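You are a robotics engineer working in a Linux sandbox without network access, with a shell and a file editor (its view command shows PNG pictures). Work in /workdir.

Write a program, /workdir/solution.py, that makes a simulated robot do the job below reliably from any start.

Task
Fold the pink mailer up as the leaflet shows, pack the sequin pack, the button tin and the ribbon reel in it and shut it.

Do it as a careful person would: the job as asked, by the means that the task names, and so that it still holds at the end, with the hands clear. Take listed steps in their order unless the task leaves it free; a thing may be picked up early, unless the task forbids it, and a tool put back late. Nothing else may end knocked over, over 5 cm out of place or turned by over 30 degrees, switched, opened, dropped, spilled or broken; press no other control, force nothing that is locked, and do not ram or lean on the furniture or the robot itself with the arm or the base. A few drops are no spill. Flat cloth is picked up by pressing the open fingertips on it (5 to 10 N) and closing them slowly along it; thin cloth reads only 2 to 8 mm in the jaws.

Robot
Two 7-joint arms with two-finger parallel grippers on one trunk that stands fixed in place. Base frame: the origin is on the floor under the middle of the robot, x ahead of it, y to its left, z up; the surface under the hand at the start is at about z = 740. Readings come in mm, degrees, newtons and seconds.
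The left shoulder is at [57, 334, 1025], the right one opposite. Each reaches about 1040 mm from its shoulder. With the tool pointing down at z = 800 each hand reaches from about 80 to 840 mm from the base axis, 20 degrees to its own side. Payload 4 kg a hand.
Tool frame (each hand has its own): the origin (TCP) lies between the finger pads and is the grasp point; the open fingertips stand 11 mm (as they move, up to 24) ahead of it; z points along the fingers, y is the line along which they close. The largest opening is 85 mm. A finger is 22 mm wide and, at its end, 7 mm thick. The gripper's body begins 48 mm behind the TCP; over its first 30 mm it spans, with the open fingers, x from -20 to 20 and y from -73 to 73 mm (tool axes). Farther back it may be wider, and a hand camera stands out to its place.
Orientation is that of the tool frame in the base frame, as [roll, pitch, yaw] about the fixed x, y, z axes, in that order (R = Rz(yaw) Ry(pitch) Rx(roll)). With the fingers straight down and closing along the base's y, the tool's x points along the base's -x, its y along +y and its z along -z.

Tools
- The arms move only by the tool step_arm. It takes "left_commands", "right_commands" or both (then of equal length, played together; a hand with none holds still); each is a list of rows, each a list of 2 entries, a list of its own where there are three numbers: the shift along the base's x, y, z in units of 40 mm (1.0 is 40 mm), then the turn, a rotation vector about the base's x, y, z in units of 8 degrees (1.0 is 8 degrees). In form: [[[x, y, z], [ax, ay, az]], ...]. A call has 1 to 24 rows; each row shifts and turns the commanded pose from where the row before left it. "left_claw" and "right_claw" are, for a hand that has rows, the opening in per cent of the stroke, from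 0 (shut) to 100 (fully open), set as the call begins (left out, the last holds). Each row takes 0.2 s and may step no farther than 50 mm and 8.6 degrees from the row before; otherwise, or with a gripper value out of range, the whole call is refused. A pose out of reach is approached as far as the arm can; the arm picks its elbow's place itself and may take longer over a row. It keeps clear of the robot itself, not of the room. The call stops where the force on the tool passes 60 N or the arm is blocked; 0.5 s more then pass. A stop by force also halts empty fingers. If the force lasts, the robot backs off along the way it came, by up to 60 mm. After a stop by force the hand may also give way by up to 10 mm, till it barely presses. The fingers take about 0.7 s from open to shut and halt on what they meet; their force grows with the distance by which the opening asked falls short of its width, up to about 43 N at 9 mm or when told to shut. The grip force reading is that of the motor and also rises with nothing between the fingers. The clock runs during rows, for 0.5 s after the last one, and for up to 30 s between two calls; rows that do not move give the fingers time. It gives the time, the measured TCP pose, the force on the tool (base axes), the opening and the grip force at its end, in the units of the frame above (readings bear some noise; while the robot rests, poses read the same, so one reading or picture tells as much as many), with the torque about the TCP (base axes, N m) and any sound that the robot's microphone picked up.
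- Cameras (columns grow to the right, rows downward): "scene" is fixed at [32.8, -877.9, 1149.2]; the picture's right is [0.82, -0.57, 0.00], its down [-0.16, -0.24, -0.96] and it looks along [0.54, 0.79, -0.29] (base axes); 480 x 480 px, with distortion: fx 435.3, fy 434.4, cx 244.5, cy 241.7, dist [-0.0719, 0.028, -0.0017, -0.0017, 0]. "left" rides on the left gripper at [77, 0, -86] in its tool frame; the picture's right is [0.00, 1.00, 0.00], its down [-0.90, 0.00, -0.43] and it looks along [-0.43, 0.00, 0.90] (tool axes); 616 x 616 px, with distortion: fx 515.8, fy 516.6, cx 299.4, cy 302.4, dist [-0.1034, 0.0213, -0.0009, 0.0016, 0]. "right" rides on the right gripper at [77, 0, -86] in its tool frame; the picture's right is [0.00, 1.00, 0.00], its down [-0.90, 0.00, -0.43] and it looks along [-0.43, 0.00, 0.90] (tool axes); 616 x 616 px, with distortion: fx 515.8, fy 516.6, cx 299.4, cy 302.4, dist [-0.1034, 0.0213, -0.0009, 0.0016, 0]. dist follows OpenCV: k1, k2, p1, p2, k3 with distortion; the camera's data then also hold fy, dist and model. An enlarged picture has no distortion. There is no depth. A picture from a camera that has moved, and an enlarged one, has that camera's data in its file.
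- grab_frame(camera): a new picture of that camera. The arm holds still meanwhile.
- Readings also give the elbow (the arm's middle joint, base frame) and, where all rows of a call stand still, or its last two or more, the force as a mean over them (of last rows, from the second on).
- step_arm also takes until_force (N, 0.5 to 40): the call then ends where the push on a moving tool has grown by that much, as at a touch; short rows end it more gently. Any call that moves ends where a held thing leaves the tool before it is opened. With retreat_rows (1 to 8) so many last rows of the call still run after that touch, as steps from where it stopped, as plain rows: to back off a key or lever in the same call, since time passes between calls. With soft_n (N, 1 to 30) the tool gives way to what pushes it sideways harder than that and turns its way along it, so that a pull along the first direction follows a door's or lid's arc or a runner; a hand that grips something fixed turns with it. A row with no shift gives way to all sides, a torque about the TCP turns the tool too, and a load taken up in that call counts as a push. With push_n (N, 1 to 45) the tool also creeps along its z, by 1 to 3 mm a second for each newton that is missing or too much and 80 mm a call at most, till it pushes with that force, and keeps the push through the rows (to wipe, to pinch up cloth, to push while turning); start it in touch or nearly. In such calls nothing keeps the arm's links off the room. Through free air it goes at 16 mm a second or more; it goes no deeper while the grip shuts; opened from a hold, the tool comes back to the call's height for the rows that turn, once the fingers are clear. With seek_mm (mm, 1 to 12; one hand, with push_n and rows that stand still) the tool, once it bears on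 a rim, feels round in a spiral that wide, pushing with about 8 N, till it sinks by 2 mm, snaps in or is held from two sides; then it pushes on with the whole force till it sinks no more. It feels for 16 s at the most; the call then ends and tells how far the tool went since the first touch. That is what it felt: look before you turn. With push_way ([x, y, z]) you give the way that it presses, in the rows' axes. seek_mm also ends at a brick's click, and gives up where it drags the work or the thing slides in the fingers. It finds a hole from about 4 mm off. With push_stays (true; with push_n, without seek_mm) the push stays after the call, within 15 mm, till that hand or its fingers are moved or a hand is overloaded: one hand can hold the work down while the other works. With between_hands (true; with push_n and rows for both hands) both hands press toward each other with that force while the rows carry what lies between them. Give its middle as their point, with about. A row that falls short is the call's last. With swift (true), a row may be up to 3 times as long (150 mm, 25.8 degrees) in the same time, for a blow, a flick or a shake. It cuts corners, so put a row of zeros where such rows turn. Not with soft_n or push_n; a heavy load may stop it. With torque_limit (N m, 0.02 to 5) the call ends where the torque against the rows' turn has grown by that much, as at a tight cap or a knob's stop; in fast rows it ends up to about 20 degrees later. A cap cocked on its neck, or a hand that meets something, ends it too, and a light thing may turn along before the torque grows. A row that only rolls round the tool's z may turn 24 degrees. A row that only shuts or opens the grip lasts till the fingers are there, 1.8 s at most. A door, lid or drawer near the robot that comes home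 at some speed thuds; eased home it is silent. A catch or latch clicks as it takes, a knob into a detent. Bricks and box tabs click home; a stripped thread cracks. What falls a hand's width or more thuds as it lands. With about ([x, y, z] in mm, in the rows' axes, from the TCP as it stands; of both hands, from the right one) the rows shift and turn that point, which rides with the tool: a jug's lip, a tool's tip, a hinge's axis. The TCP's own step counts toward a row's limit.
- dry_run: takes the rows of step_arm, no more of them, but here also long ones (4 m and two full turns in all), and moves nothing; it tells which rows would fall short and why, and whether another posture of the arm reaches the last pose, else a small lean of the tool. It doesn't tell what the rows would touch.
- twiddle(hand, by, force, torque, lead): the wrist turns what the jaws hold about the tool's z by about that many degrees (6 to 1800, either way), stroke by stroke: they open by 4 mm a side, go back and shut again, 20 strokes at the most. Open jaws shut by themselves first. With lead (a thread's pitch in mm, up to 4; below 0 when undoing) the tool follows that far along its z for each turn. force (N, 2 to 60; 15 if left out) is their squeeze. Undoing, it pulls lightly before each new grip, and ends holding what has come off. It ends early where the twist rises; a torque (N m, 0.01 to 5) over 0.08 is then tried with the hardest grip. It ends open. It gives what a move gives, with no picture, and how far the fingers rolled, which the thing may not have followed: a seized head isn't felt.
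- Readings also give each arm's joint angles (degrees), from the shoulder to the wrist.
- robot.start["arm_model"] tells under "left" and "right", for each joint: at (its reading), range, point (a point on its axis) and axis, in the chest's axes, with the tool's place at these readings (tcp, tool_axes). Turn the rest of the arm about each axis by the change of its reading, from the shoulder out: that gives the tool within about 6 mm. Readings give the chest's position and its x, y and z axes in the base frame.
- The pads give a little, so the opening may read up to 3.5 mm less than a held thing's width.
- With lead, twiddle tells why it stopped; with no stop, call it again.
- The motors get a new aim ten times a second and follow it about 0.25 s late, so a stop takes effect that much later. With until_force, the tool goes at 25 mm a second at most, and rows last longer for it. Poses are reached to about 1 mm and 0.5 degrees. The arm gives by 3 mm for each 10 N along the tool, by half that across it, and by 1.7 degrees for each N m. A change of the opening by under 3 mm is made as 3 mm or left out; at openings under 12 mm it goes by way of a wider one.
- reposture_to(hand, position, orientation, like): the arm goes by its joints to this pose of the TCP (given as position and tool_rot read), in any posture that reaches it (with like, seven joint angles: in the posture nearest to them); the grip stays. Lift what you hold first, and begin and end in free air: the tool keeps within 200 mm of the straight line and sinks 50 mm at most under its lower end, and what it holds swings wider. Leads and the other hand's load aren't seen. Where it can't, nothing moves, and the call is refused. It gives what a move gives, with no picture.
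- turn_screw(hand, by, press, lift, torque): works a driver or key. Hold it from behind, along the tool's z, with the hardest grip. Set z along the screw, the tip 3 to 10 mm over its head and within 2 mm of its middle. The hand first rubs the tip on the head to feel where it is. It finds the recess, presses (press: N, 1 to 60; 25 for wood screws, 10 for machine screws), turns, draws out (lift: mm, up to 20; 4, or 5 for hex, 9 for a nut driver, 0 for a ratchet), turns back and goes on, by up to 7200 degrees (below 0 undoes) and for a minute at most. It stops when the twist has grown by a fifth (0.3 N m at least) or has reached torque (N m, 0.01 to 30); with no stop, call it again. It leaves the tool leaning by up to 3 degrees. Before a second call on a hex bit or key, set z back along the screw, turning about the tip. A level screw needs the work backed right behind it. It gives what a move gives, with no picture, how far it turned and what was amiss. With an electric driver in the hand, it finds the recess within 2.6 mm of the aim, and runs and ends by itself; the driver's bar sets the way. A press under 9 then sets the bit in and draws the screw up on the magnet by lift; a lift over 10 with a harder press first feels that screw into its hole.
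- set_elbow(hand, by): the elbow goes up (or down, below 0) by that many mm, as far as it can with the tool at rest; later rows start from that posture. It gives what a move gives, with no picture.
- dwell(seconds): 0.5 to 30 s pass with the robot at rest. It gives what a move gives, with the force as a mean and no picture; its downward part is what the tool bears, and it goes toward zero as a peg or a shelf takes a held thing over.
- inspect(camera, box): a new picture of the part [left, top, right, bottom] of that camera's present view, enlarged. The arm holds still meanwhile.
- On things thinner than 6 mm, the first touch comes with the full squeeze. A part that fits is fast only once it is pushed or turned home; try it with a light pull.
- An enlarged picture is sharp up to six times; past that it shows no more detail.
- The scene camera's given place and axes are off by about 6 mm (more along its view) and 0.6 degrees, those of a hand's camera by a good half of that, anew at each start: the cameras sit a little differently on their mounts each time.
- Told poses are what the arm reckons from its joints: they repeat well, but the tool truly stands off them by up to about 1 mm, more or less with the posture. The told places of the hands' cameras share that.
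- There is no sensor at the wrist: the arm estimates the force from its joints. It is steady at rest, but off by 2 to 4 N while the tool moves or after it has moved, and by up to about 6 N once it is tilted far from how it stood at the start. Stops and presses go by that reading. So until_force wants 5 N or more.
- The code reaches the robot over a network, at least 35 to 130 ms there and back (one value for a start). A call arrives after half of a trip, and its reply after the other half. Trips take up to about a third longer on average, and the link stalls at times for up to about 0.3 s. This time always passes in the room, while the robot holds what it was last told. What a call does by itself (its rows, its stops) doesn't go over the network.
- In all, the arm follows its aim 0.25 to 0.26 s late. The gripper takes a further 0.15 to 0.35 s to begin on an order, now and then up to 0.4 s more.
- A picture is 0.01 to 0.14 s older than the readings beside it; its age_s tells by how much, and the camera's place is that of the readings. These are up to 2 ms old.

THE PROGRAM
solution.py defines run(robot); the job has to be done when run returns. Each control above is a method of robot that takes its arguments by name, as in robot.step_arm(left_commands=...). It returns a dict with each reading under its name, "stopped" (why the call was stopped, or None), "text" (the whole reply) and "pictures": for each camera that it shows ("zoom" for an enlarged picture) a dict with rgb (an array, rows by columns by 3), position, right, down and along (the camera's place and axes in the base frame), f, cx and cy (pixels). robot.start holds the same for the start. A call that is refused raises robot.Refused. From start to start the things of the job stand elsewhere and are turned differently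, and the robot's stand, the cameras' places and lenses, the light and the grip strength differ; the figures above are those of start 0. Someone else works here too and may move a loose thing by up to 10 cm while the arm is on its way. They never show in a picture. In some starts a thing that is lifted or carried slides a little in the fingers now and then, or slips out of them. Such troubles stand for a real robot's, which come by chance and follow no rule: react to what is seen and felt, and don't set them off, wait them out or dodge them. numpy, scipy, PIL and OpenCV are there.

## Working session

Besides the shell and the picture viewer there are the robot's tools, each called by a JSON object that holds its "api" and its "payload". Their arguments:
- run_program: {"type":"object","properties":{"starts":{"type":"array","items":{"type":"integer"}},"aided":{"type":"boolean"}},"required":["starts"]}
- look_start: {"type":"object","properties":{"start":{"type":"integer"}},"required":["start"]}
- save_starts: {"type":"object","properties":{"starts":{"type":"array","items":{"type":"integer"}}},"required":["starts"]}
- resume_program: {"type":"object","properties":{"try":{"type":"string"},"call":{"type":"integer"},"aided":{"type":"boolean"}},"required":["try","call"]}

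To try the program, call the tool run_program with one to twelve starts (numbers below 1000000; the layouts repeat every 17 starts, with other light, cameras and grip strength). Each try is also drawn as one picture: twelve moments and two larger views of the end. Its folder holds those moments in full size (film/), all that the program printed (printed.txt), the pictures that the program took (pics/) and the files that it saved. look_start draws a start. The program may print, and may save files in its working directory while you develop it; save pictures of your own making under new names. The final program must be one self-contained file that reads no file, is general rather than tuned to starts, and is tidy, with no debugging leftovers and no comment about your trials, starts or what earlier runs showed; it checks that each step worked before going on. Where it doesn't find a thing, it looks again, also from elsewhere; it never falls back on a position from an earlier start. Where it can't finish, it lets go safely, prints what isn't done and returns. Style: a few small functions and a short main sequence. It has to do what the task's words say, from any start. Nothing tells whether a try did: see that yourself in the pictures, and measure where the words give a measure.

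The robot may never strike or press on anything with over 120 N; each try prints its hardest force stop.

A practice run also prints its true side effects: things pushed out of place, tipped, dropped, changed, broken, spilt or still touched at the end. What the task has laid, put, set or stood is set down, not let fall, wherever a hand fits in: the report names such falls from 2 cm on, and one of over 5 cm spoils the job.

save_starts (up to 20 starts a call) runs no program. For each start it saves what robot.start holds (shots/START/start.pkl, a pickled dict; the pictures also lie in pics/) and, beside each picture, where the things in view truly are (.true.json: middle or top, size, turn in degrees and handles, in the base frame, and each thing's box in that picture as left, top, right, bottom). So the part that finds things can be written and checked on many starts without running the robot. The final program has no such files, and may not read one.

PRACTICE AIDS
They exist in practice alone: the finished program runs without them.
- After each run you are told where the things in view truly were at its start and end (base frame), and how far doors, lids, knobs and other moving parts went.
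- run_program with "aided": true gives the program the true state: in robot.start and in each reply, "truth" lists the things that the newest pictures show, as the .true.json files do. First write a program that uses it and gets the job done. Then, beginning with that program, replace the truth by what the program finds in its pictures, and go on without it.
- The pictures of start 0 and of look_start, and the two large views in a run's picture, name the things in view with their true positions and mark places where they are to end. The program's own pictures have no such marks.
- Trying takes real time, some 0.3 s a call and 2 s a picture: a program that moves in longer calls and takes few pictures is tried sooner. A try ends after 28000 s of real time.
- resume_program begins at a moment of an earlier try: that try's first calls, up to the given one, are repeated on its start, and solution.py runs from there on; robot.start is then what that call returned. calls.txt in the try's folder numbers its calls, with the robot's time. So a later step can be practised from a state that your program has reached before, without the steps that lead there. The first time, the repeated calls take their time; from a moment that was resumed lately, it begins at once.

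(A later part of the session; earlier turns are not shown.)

```bash
cd /workdir; cat src/00_geometry.py src/10_arms.py src/20_sight.py
```

```text
"""Fold the pink mailer, pack the three things in it and shut it.

Lengths are in mm, angles in degrees, poses are 4 x 4 matrices. The mailer's own frame lies on the
table under the middle of its floor, with x to the right and y toward the lid. A side is -1 (left)
or +1 (right) and also names the hand on that side.
"""
from contextlib import suppress
from functools import partial
from itertools import product, takewhile

import cv2
import numpy as np
from scipy import ndimage
from scipy.optimize import least_squares
from scipy.spatial.transform import Rotation

LEFT, RIGHT = -1, 1
NAME = {LEFT: "left", RIGHT: "right"}
TABLE_Z = 740.0
CARD = 3.0
FRONT, UP = np.array([0, -1.0, 0]), np.array([0, 0, 1.0])


class Failed(Exception):
    """A step did not work."""


def require(fact, trouble):
    if not fact:
        raise Failed(trouble)


# ---------------------------------------------------------------- geometry

def unit(v):
    return np.asarray(v, float) / np.linalg.norm(v)


def shift(x=0.0, y=0.0, z=0.0):
    pose = np.eye(4)
    pose[:3, 3] = x, y, z
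    return pose


def turn(x=0.0, y=0.0, z=0.0):
    pose = np.eye(4)
    pose[:3, :3] = Rotation.from_rotvec([x, y, z], degrees=True).as_matrix()
    return pose


def apply(pose, points):
    return np.asarray(points, float) @ pose[:3, :3].T + pose[:3, 3]


def aim(tips, back, camera):
    """Pose of a hand from its fingertips, the way to its wrist and the way to its camera."""
    z = -unit(back)
    x = unit(camera - z * (z @ camera))
    pose = shift(*tips)
    pose[:3, :3] = np.column_stack([x, np.cross(z, x), z])
    return pose


def leaning(side, angle, y=0.0):
    """The way to the wrist of a hand that leans to its own side."""
    return side * np.sin(np.radians(angle)), y, np.cos(np.radians(angle))


def tip_reach(width):
    """How far the fingertips stand ahead of the TCP at this opening."""
    return np.sqrt(57.5 ** 2 - (width / 2 - 5.7) ** 2) - 33


# ---------------------------------------------------------------- the mailer

def make_panels():
    """name: (parent, point on the hinge, hinge axis, outline), all as the blank lies flat."""
    def mirrored(half):
        return half + [(-x, y) for x, y in half[::-1]]

    ear = [(95, 61.5), (145, 61.5), (149.5, 66), (149.5, 105), (125, 118.5), (95, 120)]
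    wing = [(87, 124.5), (96, 125.5), (105, 130), (113, 136), (122, 145), (132, 158), (141, 173), (141, 211), (87, 230.5)]
    panels = {
        "floor": (None, (0, 0), (1, 0), mirrored([(98.2, -59), (98.2, 59)])),
        "front": ("floor", (0, -59), (-1, 0), mirrored([(95, -121), (95, -59)])),
        "back": ("floor", (0, 59), (1, 0), mirrored([(95, 59), (95, 122)])),
        "lid": ("back", (0, 122), (1, 0), mirrored([(87, 122), (87, 236.3)])),
        "tuck": ("lid", (0, 236.3), (1, 0), mirrored([(82, 236.3), (82, 275), (77, 287), (64, 293.5)])),
    }
    for side, name in NAME.items():
        for part, parent, hinge, outline in (
                ("outer", "floor", 98.2, [(98.2, -60.3), (161.4, -60.3), (161.4, 60.3), (98.2, 60.3)]),
                ("top", f"{name} outer", 161.4, [(161.4, -56.5), (168.2, -56.5), (168.2, 56.5), (161.4, 56.5)]),
                ("inner", f"{name} top", 168.2, [(168.2, -56.5), (228.5, -53), (228.5, 53), (168.2, 56.5)]),
                ("front ear", "front", 95, [(x, -y) for x, y in ear[::-1]]),
                ("back ear", "back", 95, ear),
                ("wing", "lid", 87, wing)):
            panels[f"{name} {part}"] = parent, (side * hinge, 0), (0, -side), [(side * x, y) for x, y in outline[::side]]
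    return panels


PANELS = make_panels()


class Mailer:
    """Where the mailer lies, and how far each of its creases is folded."""

    def __init__(self, x, y, yaw):
        self.place = np.array([x, y, yaw], float)
        self.angles = dict.fromkeys(PANELS, 0.0)

    @property
    def pose(self):
        return shift(*self.place[:2], TABLE_Z) @ turn(z=self.place[2])

    def panel(self, name, changed=None):
        """Takes a panel from the flat blank to the base frame, with some angles changed if given."""
        parent, (x, y), axis, _ = PANELS[name]
        if parent is None:
            return self.pose
        angle = (changed or {}).get(name, self.angles[name])
        fold = shift(x, y, CARD / 2) @ turn(*np.multiply(axis, angle)) @ shift(-x, -y, -CARD / 2)
        return self.panel(parent, changed) @ fold

    def aim(self, tips, back, camera):
        return self.pose @ aim(tips, back, camera)


# ---------------------------------------------------------------- the arms

class Arms:
    """Moves the hands. A hand's pose has the tool's axes and lies between the two fingertips."""

    def __init__(self, robot):
        self.robot = robot
        self.reading = robot.start
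        self.goal = {side: self.tcp(side) for side in NAME}
        self.width = {side: self.opening(side) for side in NAME}
        self.mounts = {side: np.zeros(6) for side in NAME}
        self.clicks = 0

    def call(self, control, **arguments):
        self.reading = control(**arguments)
        self.clicks += "".join(line for line in self.reading["text"].splitlines() if "heard" in line).count("click")

    def picture(self, side):
        return Picture(self.robot.grab_frame(camera=NAME[side])["pictures"][NAME[side]], self.mounts[side])

    def read(self, side, what):
        return self.reading[f"{NAME[side]}_{what}"]

    def opening(self, side):
        return float(np.clip(self.read(side, "gripper_width"), 0, 85))

    def tcp(self, side):
        pose = shift(*self.read(side, "position"))
        pose[:3, :3] = Rotation.from_euler("xyz", self.read(side, "tool_rot"), degrees=True).as_matrix()
        return pose

    def tips(self, side):
        return self.tcp(side) @ shift(z=tip_reach(self.opening(side)))

    def move(self, side, *path, width=None, **options):
        return self.move_both({side: path}, {} if width is None else {side: width}, **options)

    def move_both(self, paths, widths=None, step=45.0, least=1, **options):
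        """Leads the hands through their poses, `step` mm a row at most. True if nothing stopped them."""
        self.width.update(widths or {})
        rows = {side: [] for side in paths}
        for k in range(max(map(len, paths.values()))):
            legs = {}
            for side, path in paths.items():
                old, new = self.goal[side], path[min(k, len(path) - 1)] @ shift(z=-tip_reach(self.width[side]))
                legs[side] = (new[:3, 3] - old[:3, 3], Rotation.from_matrix(new[:3, :3] @ old[:3, :3].T).as_rotvec(degrees=True))
                self.goal[side] = new
            count = int(np.ceil(max(max(np.linalg.norm(way) / step, np.linalg.norm(angle) / 8.4, least)
                                    for way, angle in legs.values())))
            for side, (way, angle) in legs.items():
                rows[side] += [[list(way / count / 40), list(angle / count / 8)]] * count
        options.update({f"{NAME[side]}_claw": width / 0.85 for side, width in (widths or {}).items()})
        for first in range(0, max(map(len, rows.values())), 24):
            commands = {f"{NAME[side]}_commands": rows[side][first:first + 24] for side in rows}
            self.call(self.robot.step_arm, **commands, **options)
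            stop = self.reading["stopped"]
            if stop or "out of reach" in self.reading["text"]:
                self.goal.update({side: self.tcp(side) for side in (NAME if stop else paths)})
                require(not stop or "was asked" in stop or "left the tool" in stop, "a hand has run into something")
                return False
        return True

    def here(self, side):
        """The pose that the hand was last sent to."""
        return self.goal[side] @ shift(z=tip_reach(self.width[side]))

    def grip(self, side, width):
        self.move(side, self.here(side), width=width, least=4)
        return self.opening(side)

    def settle(self, side, joints):
        """Keeps the hand where it is, but brings the arm's joints back near these angles."""
        if np.abs(np.subtract(self.read(side, "joint angles"), joints)).max() > 12:
            goal = self.goal[side]
            self.call(self.robot.reposture_to, hand=NAME[side], position=list(goal[:3, 3]), like=list(joints),
                      orientation=list(Rotation.from_matrix(goal[:3, :3]).as_euler("xyz", degrees=True)))

    def wait(self, seconds):
        self.call(self.robot.dwell, seconds=seconds)




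# ---------------------------------------------------------------- seeing

# Ranges of hue (0 is red, -90 yellow, 90 blue), saturation and log(brightness), all against the grey of the table.
COLOURS = {
    "table": ((-120, 0, -0.8), (240, 0.12, 0.42)),
    "fingers": ((-120, 0, -9), (240, 9, -0.75)),
    "mailer": ((-30, 0.19, -0.75), (30, 1.2, 3)),
    "sequin pack": ((-100, 0.3, -1.2), (-64, 9, 3)),
    "button tin": ((140, 0.09, -1.6), (215, 9, 3)),
    "ribbon reel": ((40, 0.4, -1.2), (90, 9, 3)),
}
SHOWN = 616
ROUND = np.array([(np.cos(angle), np.sin(angle)) for angle in np.radians(range(0, 360, 10))])
# For each item, its width between the fingers and points round its top.
ITEMS = {
    "sequin pack": (75, np.array([(x, y, 16) for x in (-37.5, 37.5) for y in (-20, 20)])),
    "button tin": (51, np.array([(x, y, 17) for x, y in 25.5 * ROUND])),
    "ribbon reel": (52, np.array([(x, y, 17) for x, y in 23.3 * ROUND])),
}
CELL = 5
GRID = np.dstack([*np.mgrid[150:1000:CELL, -750:750:CELL], np.full((170, 300), TABLE_Z)])


def closed(mask, size=7):
    return cv2.morphologyEx(mask, cv2.MORPH_CLOSE, cv2.getStructuringElement(cv2.MORPH_ELLIPSE, (size, size)))


def signed_distance(mask):
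    """Pixels from the edge of a mask, below zero inside it."""
    inside, outside = (cv2.distanceTransform(np.uint8(m), cv2.DIST_L2, cv2.DIST_MASK_PRECISE) for m in (mask > 0, mask == 0))
    return np.where(mask, 0.5 - inside, outside - 0.5)


def sample(image, pixels, beyond=0.0):
    return ndimage.map_coordinates(image, np.moveaxis(pixels, -1, 0)[::-1], order=1, cval=beyond, output=float)


class Picture:
    """A picture of a hand's camera, freed of distortion and sorted by colour."""

    def __init__(self, data, mount):
        self.lens = np.array([[data["f"], 0, data["cx"]], [0, data["fy"], data["cy"]], [0, 0, 1]])
        self.told = shift(*data["position"])
        self.told[:3, :3] = np.column_stack([data["right"], data["down"], data["along"]])
        self.mount = mount
        rgb = cv2.undistort(np.float32(data["rgb"]), self.lens, np.array(data["dist"], float))
        red, green, blue = cv2.split(np.log(cv2.GaussianBlur(rgb, (0, 0), 1) + 4))
        tint = np.dstack([red - green, blue - green, np.maximum(red, np.maximum(green, blue))])
        grey = (np.abs(tint[..., 0] - 0.05) < 0.16) & (np.abs(tint[..., 1] + 0.08) < 0.16) & (tint[..., 2] > 3.8)
        tint -= np.median(tint[grey], axis=0) if grey.any() else (0.05, -0.08, 4.6)
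        saturation, hue = cv2.cartToPolar(*cv2.split(tint)[:2], angleInDegrees=True)
        colour = np.dstack([(hue + 120) % 360 - 120, saturation, tint[..., 2]])
        self.masks = {name: cv2.inRange(colour, *span) // 255 for name, span in COLOURS.items()}
        self.masks["table"] &= cv2.morphologyEx(tint[..., 2], cv2.MORPH_GRADIENT, np.ones((5, 5))) < 0.13
        self.masks["mailer"] = closed(cv2.medianBlur(self.masks["mailer"], 3))
        self.from_pink = signed_distance(self.masks["mailer"])
        self.votes = np.where(self.masks["mailer"], 1, self.masks["fingers"] - 1.0)

    @property
    def camera(self):
        return self.told @ shift(*self.mount[:3]) @ turn(*self.mount[3:])

    def project(self, points):
        camera = self.camera
        seen = (points - camera[:3, 3]) @ camera[:3, :3] @ self.lens.T
        return seen[..., :2] / np.maximum(seen[..., 2:], 1)


def spread(corners, spacing):
    """Points along a closed outline."""
    return np.vstack([np.linspace(a, b, int(np.hypot(*np.subtract(a, b)) / spacing) + 2)[1:]
                      for a, b in zip(corners, np.roll(corners, -1, axis=0))])


def faces(box, picture):
    """Takes each panel's face that the camera sees from the plane of the blank to the base frame."""
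    eye, poses = picture.camera[:3, 3], {name: box.panel(name) for name in PANELS}
    return {name: pose @ shift(z=CARD * ((eye - pose[:3, 3]) @ pose[:3, 2] > CARD / 2)) for name, pose in poses.items()}


def flat(points):
    return np.column_stack([points, np.zeros(len(points))])


def silhouette(box, picture):
    mask = np.zeros_like(picture.masks["mailer"])
    for name, face in faces(box, picture).items():
        corners = picture.project(apply(face, flat(PANELS[name][3])))
        cv2.fillConvexPoly(mask, np.int32(16 * corners), 1, shift=4)
    return closed(mask)


def contour(box, picture):
    """For each panel, the points of its edges that should lie on the pink outline in this picture."""
    depth = -signed_distance(silhouette(box, picture))
    unhidden = 1.0 - cv2.dilate(cv2.medianBlur(picture.masks["fingers"], 9), np.ones((9, 9)))
    points = {}
    for name, face in faces(box, picture).items():
        edge = flat(spread(PANELS[name][3], 5))
        pixels = picture.project(apply(face, edge))
        edge = edge[(sample(depth, pixels, 9) < 1.5) & (sample(unhidden, pixels) > 0.5) & (np.abs(pixels - SHOWN / 2).max(1) < SHOWN / 2 - 10)]
        points[name] = apply(np.linalg.inv(box.panel(name)) @ face, edge)
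    return points


def fit_mailer(box, pictures, free=(), mounts=()):
    """Fits the mailer's place, some of its angles and, if given, the cameras' mounts to the pink outlines.

    Returns the share of the outlines that then lies where it should.
    """
    start = np.concatenate([box.place, [box.angles[name] for name in free], *mounts])
    doubt = np.concatenate([(20, 20, 10), [4] * len(free), *[(2, 2, 3, 0.2, 0.2, 0.2)] * len(mounts)])

    def misses(values):
        box.place[:], angles, *parts = np.split(values, [3, *range(3 + len(free), len(values), 6)])
        box.angles.update(zip(free, angles))
        for mount, part in zip(mounts, parts):
            mount[:] = part
        poses = {name: box.panel(name) for name in PANELS}
        return np.concatenate([sample(picture.from_pink, picture.project(np.vstack([apply(poses[n], p) for n, p in points.items()])), 50)
                               for picture, points in zip(pictures, contours)])

    def cost(change):
        return np.append(scale * np.arctan(misses(start + change) / scale), change / doubt)
    change = 0 * start
    for scale in (10, 4, 1.5):
        contours = [contour(box, picture) for picture in pictures]
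        change = least_squares(cost, change, x_scale=doubt, max_nfev=15).x
        left = np.abs(misses(start + change))
    return np.sum(left < 2.5) / max(len(left), 60)


def search_mailer(box, pictures, reach, swing):
    """Tries places all round the present one, and keeps that which puts most of the card on pink."""
    points = []
    for name, (*_, outline) in PANELS.items():
        middle = np.mean(outline, axis=0)
        inner = middle + 0.8 * (spread(outline, 60) - middle)
        points.append(apply(np.linalg.inv(box.pose) @ box.panel(name), flat(inner)))
    points = np.vstack(points)
    for reach, swing, step in ((reach, swing, 20), (24, 8, 6)):
        moves = flat(np.mgrid[-reach:reach + 1:step, -reach:reach + 1:step].reshape(2, -1).T)
        best = []
        for yaw in np.arange(-swing, swing + 1, step * 0.4):
            placed = apply(box.pose @ turn(z=yaw), points) + moves[:, None]
            score = np.clip(sum(sample(picture.votes, picture.project(placed)) for picture in pictures), -1, 1).sum(1)
            best.append((score.max(), *moves[score.argmax(), :2], yaw))
        box.place += max(best)[1:]


def scan_crease(box, picture, name):
    """Tries all angles of a crease, and keeps that which covers the pink best. Where many do, the expected one wins."""
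    expected, scores = box.angles[name], {}
    for box.angles[name] in (expected, *range(-10, 121, 5)):
        scores[box.angles[name]] = np.sum(picture.votes * silhouette(box, picture)) - 15 * abs(box.angles[name] - expected)
    box.angles[name] = max(scores, key=scores.get)


def look(arms, box, side, *creases):
    """Finds the mailer again with the camera of a resting hand, and measures these creases."""
    free = list(dict.fromkeys([*creases, *(name for name in ("front", "back") if box.angles[name] > 45)]))
    for height in (0, 120, 220):
        if height:
            arms.move(side, shift(z=height) @ resting(box, side))
        picture, before = arms.picture(side), (box.place.copy(), dict(box.angles))
        for searching in (False, True):
            if searching:
                search_mailer(box, [picture], 140, 48)
            fit_mailer(box, [picture])
            for name in creases:
                scan_crease(box, picture, name)
            if fit_mailer(box, [picture], free) > 0.65:
                return
            box.place[:], box.angles = before[0], dict(before[1])
    raise Failed("the mailer can't be made out")


def standing(x, y, yaw=0.0):
    return shift(x, y, TABLE_Z) @ turn(z=yaw)


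def find_item(item, pictures, raised=0.0):
    """The place (x, y, yaw) at which the item best fills a patch of its colour, or None.

    The patch shows the item's top and as much of its sides as is not in shade.
    """
    found, top = [], ITEMS[item][1]
    for picture in pictures:
        camera = picture.camera
        for patch in cv2.findContours(closed(picture.masks[item], 3), cv2.RETR_EXTERNAL, cv2.CHAIN_APPROX_SIMPLE)[0]:
            ray = camera[:3, :3] @ np.linalg.solve(picture.lens, (*patch.mean(axis=(0, 1)), 1))
            if cv2.contourArea(patch) < 500 or ray[2] > -0.3:
                continue
            depth = (TABLE_Z - camera[2, 3]) / ray[2]

            def misses(guess):
                body = np.vstack([top, top * (1, 1, np.clip(guess[3] / 10, 0, 1))])
                pixels = picture.project(apply(standing(*guess[:3]) @ shift(z=raised), body))
                return ((pixels @ ROUND.T).max(0) - (patch[:, 0] @ ROUND.T).max(0)) * depth / picture.lens[0, 0]
            for yaw in (0, 60, 120):
                fit = least_squares(misses, (*(camera[:2, 3] + depth * ray[:2]), yaw, 5), loss="soft_l1", max_nfev=30)
                found.append((np.abs(fit.fun).mean(), *fit.x[:3]))
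    return np.array(min(found)[1:]) if found and min(found)[0] < 3 else None


def map_table(box, places, pictures):
    """For each cell of the grid, how far it lies from the table's edges and from things that are not part of the job."""
    bare = np.zeros(GRID.shape[:2], bool)
    for picture in pictures:
        ours = silhouette(box, picture)
        for item, place in places.items():
            body = np.vstack([ITEMS[item][1], ITEMS[item][1] * (1, 1, 0)])
            cv2.fillConvexPoly(ours, cv2.convexHull(np.int32(picture.project(apply(standing(*place), body)))), 1)
        plain = cv2.erode(picture.masks["table"] | cv2.dilate(ours, np.ones((33, 33))), np.ones((5, 5)))
        bare |= ndimage.binary_opening(sample(plain, picture.project(GRID)) > 0.5, np.ones((11, 11)))
    return -signed_distance(ndimage.binary_fill_holes(bare)) * CELL
```

```bash
cd /workdir; cat src/25_room.py src/40_pack.py src/90_main.py
```

```text
# ---------------------------------------------------------------- the table and the three things

SHOULDER = {LEFT: (57, 334), RIGHT: (57, -334)}
SURVEY_JOINTS = (-30, 18, -62, 82, 10, 89, 143)
# Balls (x, y, z, radius) that fill the open hand: fingers, knuckles, body, camera and wrist.
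HAND = np.array([(0, -46, -8, 11), (0, 46, -8, 11), (0, -58, -42, 18), (0, 58, -42, 18), (-10, 0, -105, 46),
                 (80, 0, -112, 24), (40, 0, -160, 50), (0, 0, -230, 46)])


def overview(side, x=520, y=330, z=1170, lean=25, camera=UP):
    return aim((x, -side * y, z), (0, -side * np.tan(np.radians(lean)), 1), camera)


def wrist_reach(side, pose):
    """How far the wrist is from the shoulder, seen from above."""
    return np.hypot(*(apply(pose, (0, 0, -330))[:2] - SHOULDER[side]))


def rise(arms, side, height=140):
    """Takes a hand straight up, if it is lower than this, and opens it."""
    arms.move(side, shift(z=max(TABLE_Z + height - arms.here(side)[2, 3], 0)) @ arms.here(side))
    arms.move(side, arms.here(side), width=85)


class Bench:
    """What the cameras show of the table: the mailer, the three things and the room that is free."""

    def __init__(self):
        self.box, self.places, self.room, self.surveys = Mailer(520, 0, 0), {}, None, 0

    def survey(self, arms):
        """Takes pictures from three sides with both hands. The blank's outline in them also trues up the cameras."""
        pictures, elsewhere = [], shift(x=-25 * self.surveys, z=15 * self.surveys)
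        self.surveys += 1
        self.box.place[:], arms.mounts = (520, 0, 0), {side: np.zeros(6) for side in NAME}
        for view in ((390, 165, 1130, 6, np.array([-1.0, 0, 0])), (), (500, 200, 990, 45)):
            arms.move_both({side: [elsewhere @ overview(side, *view)] for side in NAME}, dict.fromkeys(NAME, 85))
            for side in NAME:
                if not pictures:
                    arms.settle(side, SURVEY_JOINTS)
            pictures += [arms.picture(side) for side in NAME]
        search_mailer(self.box, pictures, 260, 180)
        fit_mailer(self.box, pictures)
        require(fit_mailer(self.box, pictures, mounts=list(arms.mounts.values())) > 0.7, "the flat mailer can't be made out")
        for item in ITEMS:
            self.find(arms, item, pictures)
        self.room = map_table(self.box, self.places, pictures)

    def room_at(self, points):
        return sample(self.room, (points[..., 1::-1] - GRID[0, 0, 1::-1]) / CELL, -50)

    def find(self, arms, item, pictures=(), raised=0.0):
        """Finds an item in these pictures, or else from high up, at one place after another."""
        place = find_item(item, pictures, raised)
        for side, (x, y) in product(NAME, ((520, 330), (400, 130), (600, 130), (400, 480))):
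            if place is None:
                rise(arms, side, 260)
                arms.move(side, overview(side, x, y))
                place = find_item(item, [arms.picture(side)], raised)
                arms.move(side, overview(side))
        require(place is not None, f"the {item} can't be found")
        self.places[item] = place

    def spot(self, item):
        """Where an item lies in the mailer's frame."""
        return apply(np.linalg.inv(self.box.pose), (*self.places[item][:2], 0))[:2]

    def is_packed(self, item):
        return self.box.angles["left inner"] > 45 and np.all(np.abs(self.spot(item)) < (85, 52))

    def clearance(self, side, pose, item):
        """How far the open hand stays from everything but this item, and its wrist from the shoulder."""
        solid = [apply(self.box.panel(name), flat(spread(panel[3], 15))) for name, panel in PANELS.items()]
        solid += [apply(standing(*place), ITEMS[other][1]) for other, place in self.places.items() if other != item]
        centres = apply(pose, HAND[:, :3])
        apart = np.linalg.norm(centres[:, None] - np.vstack(solid), axis=2).min(1)
        apart = np.minimum(apart, self.room_at(centres) + 0.35 * (centres[:, 2] - TABLE_Z)) - HAND[:, 3]
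        return min(*apart, wrist_reach(side, pose) - 235)


def over(x, y, yaw, z, tilt):
    """The hand over a place on the table. Its camera points toward yaw, and it leans that way by tilt."""
    return standing(x, y, yaw) @ shift(z=z) @ turn(y=tilt) @ aim((0, 0, 0), UP, np.array([1.0, 0, 0]))


def plan_grasp(bench, item, tilt):
    """The hand for an item, and the yaw at which that hand has most room."""
    x, y, yaw = bench.places[item]
    side = LEFT if y > 40 else RIGHT
    yaws = [(yaw - 90 - 170) % 180 + 170] if item == "sequin pack" else range(180, 321, 10)
    if side == RIGHT:
        yaws = [(yaw - 90 - 10) % 180 + 10] if item == "sequin pack" else range(180, 39, -10)
    return side, max(yaws, key=lambda yaw: min(bench.clearance(side, over(x, y, yaw, 6, tilt), item), 20))


def pick_up(arms, bench, item, tilt):
    """Takes an item by its sides, after a look from close by. Returns the hand that holds it."""
    width = ITEMS[item][0]
    for _ in range(4):
        require(not bench.is_packed(item), f"the {item} has dropped into the tray")
        place = bench.places[item]
        side, yaw = plan_grasp(bench, item, tilt)
        arms.move(side, over(*place[:2], yaw, 150, tilt), over(*place[:2], yaw, 60, tilt), width=85)
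        near = arms.here(side)
        bench.find(arms, item, [arms.picture(side)])
        if np.allclose(arms.here(side), near) and np.hypot(*(bench.places[item] - place)[:2]) < 12 and plan_grasp(bench, item, tilt)[0] == side:
            place, yaw = bench.places[item], plan_grasp(bench, item, tilt)[1]
            arms.move(side, over(*place[:2], yaw, 30, tilt))
            if arms.move(side, over(*place[:2], yaw, 7, tilt), step=12, until_force=12) and abs(arms.grip(side, width - 7) - width + 1) < 3.5:
                return side
            arms.grip(side, 85)
        rise(arms, side)
    raise Failed(f"the {item} can't be picked up")


def carry(arms, side, item, *path, **options):
    """Moves a hand that holds an item. True if it still has it at the end."""
    arms.move(side, *path, **options)
    return arms.opening(side) > ITEMS[item][0] - 5


def set_down(arms, side, item, pose):
    """Lowers an item till it stands, lets go and lifts the hand."""
    arms.move(side, shift(z=-5) @ pose, step=8, until_force=6)
    arms.grip(side, min(ITEMS[item][0] + 8, 85))
    arms.move(side, arms.here(side) @ shift(z=-30), step=15)


# ---------------------------------------------------------------- making room

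MIDDLE = shift(0, 51)
NOTCH = np.array([149.5, 60.3])
HULL = flat([(side * x, y) for side in NAME for x, y in ((0, -135), (95, -121), (149, -105), (231, -53), (231, 53), (141, 211), (77, 290))[::side]])


def working_place(bench):
    """The place that suits the arms best at which the blank, with its lid away from the robot, and the right hand have room."""
    needed = np.vstack([HULL, (280, 100, 0)])
    places = sorted(np.mgrid[470:565:5, 50:180:10].reshape(2, -1).T, key=lambda place: place[0] + 0.2 * abs(place @ (0.7, 1) - 450))
    return np.array([*max(places, key=lambda place: min(bench.room_at(apply(standing(*place, -90), needed)).min(), 15)), -90])


def way_to(bench, goal):
    """Poses of the blank on its way to a place. It slides before it turns much, and swerves where the room is tight."""
    start, end = (pose @ MIDDLE for pose in (bench.box.pose, standing(*goal)))
    slide, angle = (end - start)[:3, 3], (goal[2] - bench.box.place[2] + 180) % 360 - 180

    def way(swerve):
        return [shift(*slide * min(1, 1.6 * part)) @ shift(y=swerve * np.sin(np.pi * part) ** 2) @ start
                @ turn(z=angle * part ** 1.5) @ np.linalg.inv(MIDDLE)
                for part in np.linspace(0, 1, int((np.linalg.norm(slide) + swerve) / 14 + abs(angle) / 5) + 2)]

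    def room(poses):
        points = np.vstack([apply(pose, HULL) for pose in poses[len(poses) // 4:]])
        return min(bench.room_at(points[points[:, 0] > 480]).min(), 8)
    return max(map(way, (0, 30, 60)), key=room)


def make_room(arms, bench, goal):
    """Sets those items aside that lie where the blank or the fingers have to go."""
    def distance_from(poses):
        covered = np.zeros(GRID.shape[:2], np.uint8)
        for pose in poses:
            cv2.fillPoly(covered, [np.int32((apply(pose, HULL)[:, 1::-1] - GRID[0, 0, 1::-1]) / CELL)], 1)
        return signed_distance(covered) * CELL
    aside = np.minimum(distance_from(way_to(bench, goal)) - 10, distance_from([standing(*goal)]) - 35)
    for item in ITEMS:
        radius = ITEMS[item][0] * 0.57
        for _ in range(4):
            away = np.linalg.norm(GRID[..., :2] - bench.places[item][:2], axis=2)
            if aside.flat[away.argmin()] > radius:
                break
            side = pick_up(arms, bench, item, 0)
            margins = [aside - radius - 15, bench.room - radius - 20, 580 - np.linalg.norm(GRID[..., :2] - SHOULDER[side], axis=2), GRID[..., 0] - 320]
            margins += [np.linalg.norm(GRID[..., :2] - place[:2], axis=2) - 110 for other, place in bench.places.items() if other != item]
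            x, y, _ = GRID.reshape(-1, 3)[np.argmax(np.minimum(np.min(margins, axis=0), 0) * 20 - away)]
            yaw = 180 - side * 45
            if carry(arms, side, item, shift(z=24) @ arms.here(side), over(x, y, yaw, 31, 0), over(x, y, yaw, 14, 0), step=30):
                set_down(arms, side, item, over(x, y, yaw, 7, 0))
                bench.places[item] = np.array([x, y, yaw + 90])
            else:
                bench.find(arms, item)
            rise(arms, side)


def in_notch(pose, side, notch, z, play):
    """The hand with its shut fingertips in a corner between an ear and a side flap. Far out, it leans toward the robot."""
    far = apply(pose, (*notch * NOTCH, 0))[0] - 500
    hand = aim((0, 0, 0), (-np.clip(far / 900, -0.15, 0.22), 0, 1), np.array([0, side, 0.0]))
    size = np.max(FINGERTIP[:8] @ hand[:3, :3].T @ pose[:3, :2] * -notch, axis=0)
    return shift(*apply(pose, (*notch * (NOTCH + size + play), z))) @ hand


def slide_blank(arms, bench, goal):
    """Takes the blank between two fingertips in opposite corners, and leads it toward the goal as far as the arms can."""
    def within_reach(pose, notches):
        hands = {side: in_notch(pose, side, notches[side], 0, 0) for side in NAME}
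        return hands[LEFT][1, 3] > hands[RIGHT][1, 3] - 30 and all(
            bench.room_at(hand[None, :3, 3]) > 15 and 300 < wrist_reach(side, hand) < 705
            for side, hand in hands.items())
    grips = [{side: side * np.array(corner) for side in NAME} for corner in ((1, 1), (1, -1), (-1, 1), (-1, -1))]
    whole = way_to(bench, goal)
    way, notches = max(((list(takewhile(lambda pose: within_reach(pose, grip), whole)), grip) for grip in grips), key=lambda stroke: len(stroke[0]))
    require(len(way) > 1, "the blank lies where the hands can't turn it")

    def paths(*stations):
        return {side: [in_notch(pose, side, notches[side], z, play) for pose, z, play in stations] for side in NAME}
    arms.move_both(paths((way[0], 150, 7), (way[0], 15, 7)), dict.fromkeys(NAME, 0))
    arms.move_both(paths((way[0], -1.5, 7), *[(pose, -1.5, 1.5) for pose in way], (way[-1], -1.5, 5)), step=20)
    arms.move_both(paths((way[-1], 20, 5), (way[-1], 150, 5)))
    bench.box.place[:] = *way[-1][:2, 3], np.degrees(np.arctan2(way[-1][1, 0], way[-1][0, 0]))


def square_up(arms, bench, goal):
    """Brings the blank to the working place."""
    for _ in range(7):
        rest(arms, bench.box, LEFT)
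        look(arms, bench.box, LEFT, "front")
        x, y, yaw = bench.box.place - goal
        if np.hypot(x, y) < 12 and abs((yaw + 180) % 360 - 180) < 4:
            return rest(arms, bench.box, RIGHT)
        slide_blank(arms, bench, goal)
    raise Failed("the blank doesn't go to the working place")


def begin_folding(arms, bench):
    goal = working_place(bench)
    make_room(arms, bench, goal)
    square_up(arms, bench, goal)
    raise_front(arms, bench.box)


# ---------------------------------------------------------------- packing

# Where each item is set down in the tray, and how far the hand then leans away from the lid.
BERTHS = {"sequin pack": (0, 30, 18), "button tin": (-22, -19, 8), "ribbon reel": (22, -21, 8)}


def in_tray(box, x, y, z, tilt):
    return box.aim((x, y, z), (0, -np.tan(np.radians(tilt)), 1), FRONT)


def leave_tray(arms, box, side):
    rise(arms, side)
    arms.move(side, in_tray(box, side * 200, -35, 170, 15))


def put_in(arms, bench, item):
    """Carries an item low over the table, lifts it over the side wall and sets it down."""
    box, (x, y, tilt) = bench.box, BERTHS[item]
    if item == "ribbon reel" and bench.spot("button tin")[0] > 0:
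        x = -x
    side = pick_up(arms, bench, item, tilt)

    def at(x, z):
        return in_tray(box, x, min(y, 16), z, tilt)
    lifted, beside = shift(z=24) @ arms.here(side), at(side * 215, 31)
    if carry(arms, side, item, lifted, shift(*(lifted - beside)[:3, 3]) @ beside, beside, step=30):
        look(arms, box, -side)
        if carry(arms, side, item, at(side * 215, 86), at(x, 86), in_tray(box, x, y, 50, tilt), in_tray(box, x, y, 19, tilt), step=30):
            set_down(arms, side, item, in_tray(box, x, y, 10, tilt))
    leave_tray(arms, box, side)


def shove(arms, box, start, end, width):
    """Pushes with the fingertips along the floor of the tray, if they find room at the start."""
    def at(spot, z):
        return in_tray(box, *spot, z, np.interp(spot[1], (-30, 30), (2, 18)))
    side = RIGHT if start[0] > 0 else LEFT
    arms.move(side, in_tray(box, side * 200, -35, 170, 15), at(start, 140), width=width)
    arms.move(side, at(start, 42))
    if arms.move(side, at(start, 9), step=12, until_force=8):
        arms.move(side, at(end, 9), at(end + 8 * unit(np.subtract(start, end)), 11), step=10, until_force=12)
    leave_tray(arms, box, side)


def stow(arms, bench, item):
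    """Makes room for the next item. The pack is pushed back, the tin aside: the hand can't get so near a wall while it holds them."""
    x, y = bench.spot(item)
    if item == "sequin pack" and y > -5:
        x = np.clip(x, -33, 33)
        shove(arms, bench.box, (x, max(y - 48, -34)), (x, 4), 30)
    if item == "button tin":
        way, y = np.copysign(1, x), np.clip(y, -30, 20)
        shove(arms, bench.box, (x - 43 * way, y), (20 * way, y), 0)


def see_packed(arms, bench, item):
    for side in NAME:
        rest(arms, bench.box, side)
    look(arms, bench.box, LEFT)
    bench.find(arms, item, [arms.picture(side) for side in NAME], CARD)
    require(bench.is_packed(item), f"the {item} isn't in the tray")


def pack(arms, bench, item):
    if not bench.is_packed(item):
        put_in(arms, bench, item)
    see_packed(arms, bench, item)
    if item != "ribbon reel":
        stow(arms, bench, item)
        see_packed(arms, bench, item)


# ---------------------------------------------------------------- the job

def let_go(arms):
    """Opens both hands and draws them up out of the work, the one that presses harder last."""
    for side in sorted(NAME, key=lambda side: arms.read(side, "force")[2]):
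        if arms.tips(side)[2, 3] < TABLE_Z + 225:
            arms.grip(side, min(arms.opening(side) + 25, 85))
            arms.move(side, shift(z=20) @ arms.here(side) @ shift(z=-110))


def insist(arms, box, step):
    """Tries a step, and again from the hands' resting places if it fails. Returns the last trouble, or None."""
    trouble = None
    for _ in range(5):
        try:
            if trouble:
                let_go(arms)
                for side in NAME:
                    rest(arms, box, side)
            return step()
        except (Failed, arms.robot.Refused) as failure:
            trouble = failure
    return trouble


def run(robot):
    arms, bench = Arms(robot), Bench()
    box = bench.box
    steps = {
        "find the mailer and the three things": partial(bench.survey, arms),
        "lay the blank ready and raise the front wall": partial(begin_folding, arms, bench),
        "raise the back wall": partial(raise_back, arms, box),
        **{f"fold the {NAME[side]} ears": partial(fold_ears, arms, box, side) for side in NAME},
        **{f"{verb} the {NAME[side]} wall": partial(step, arms, box, side)
           for side in (RIGHT, LEFT) for verb, step in (("raise", raise_side), ("lock", close_side))},
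        **{f"pack the {item}": partial(pack, arms, bench, item) for item in ITEMS},
        "fold the tuck flap and the left wing": partial(fold_lid_left, arms, box),
        "shut the lid": partial(shut_lid, arms, box),
    }
    for done, step in enumerate(steps.values()):
        trouble = insist(arms, box, step)
        if trouble:
            with suppress(Failed, robot.Refused):
                let_go(arms)
            print(f"Stopped, because {trouble}. Not done: {', '.join(list(steps)[done:])}.")
            return
    print("The mailer is folded, packed and shut.")
```

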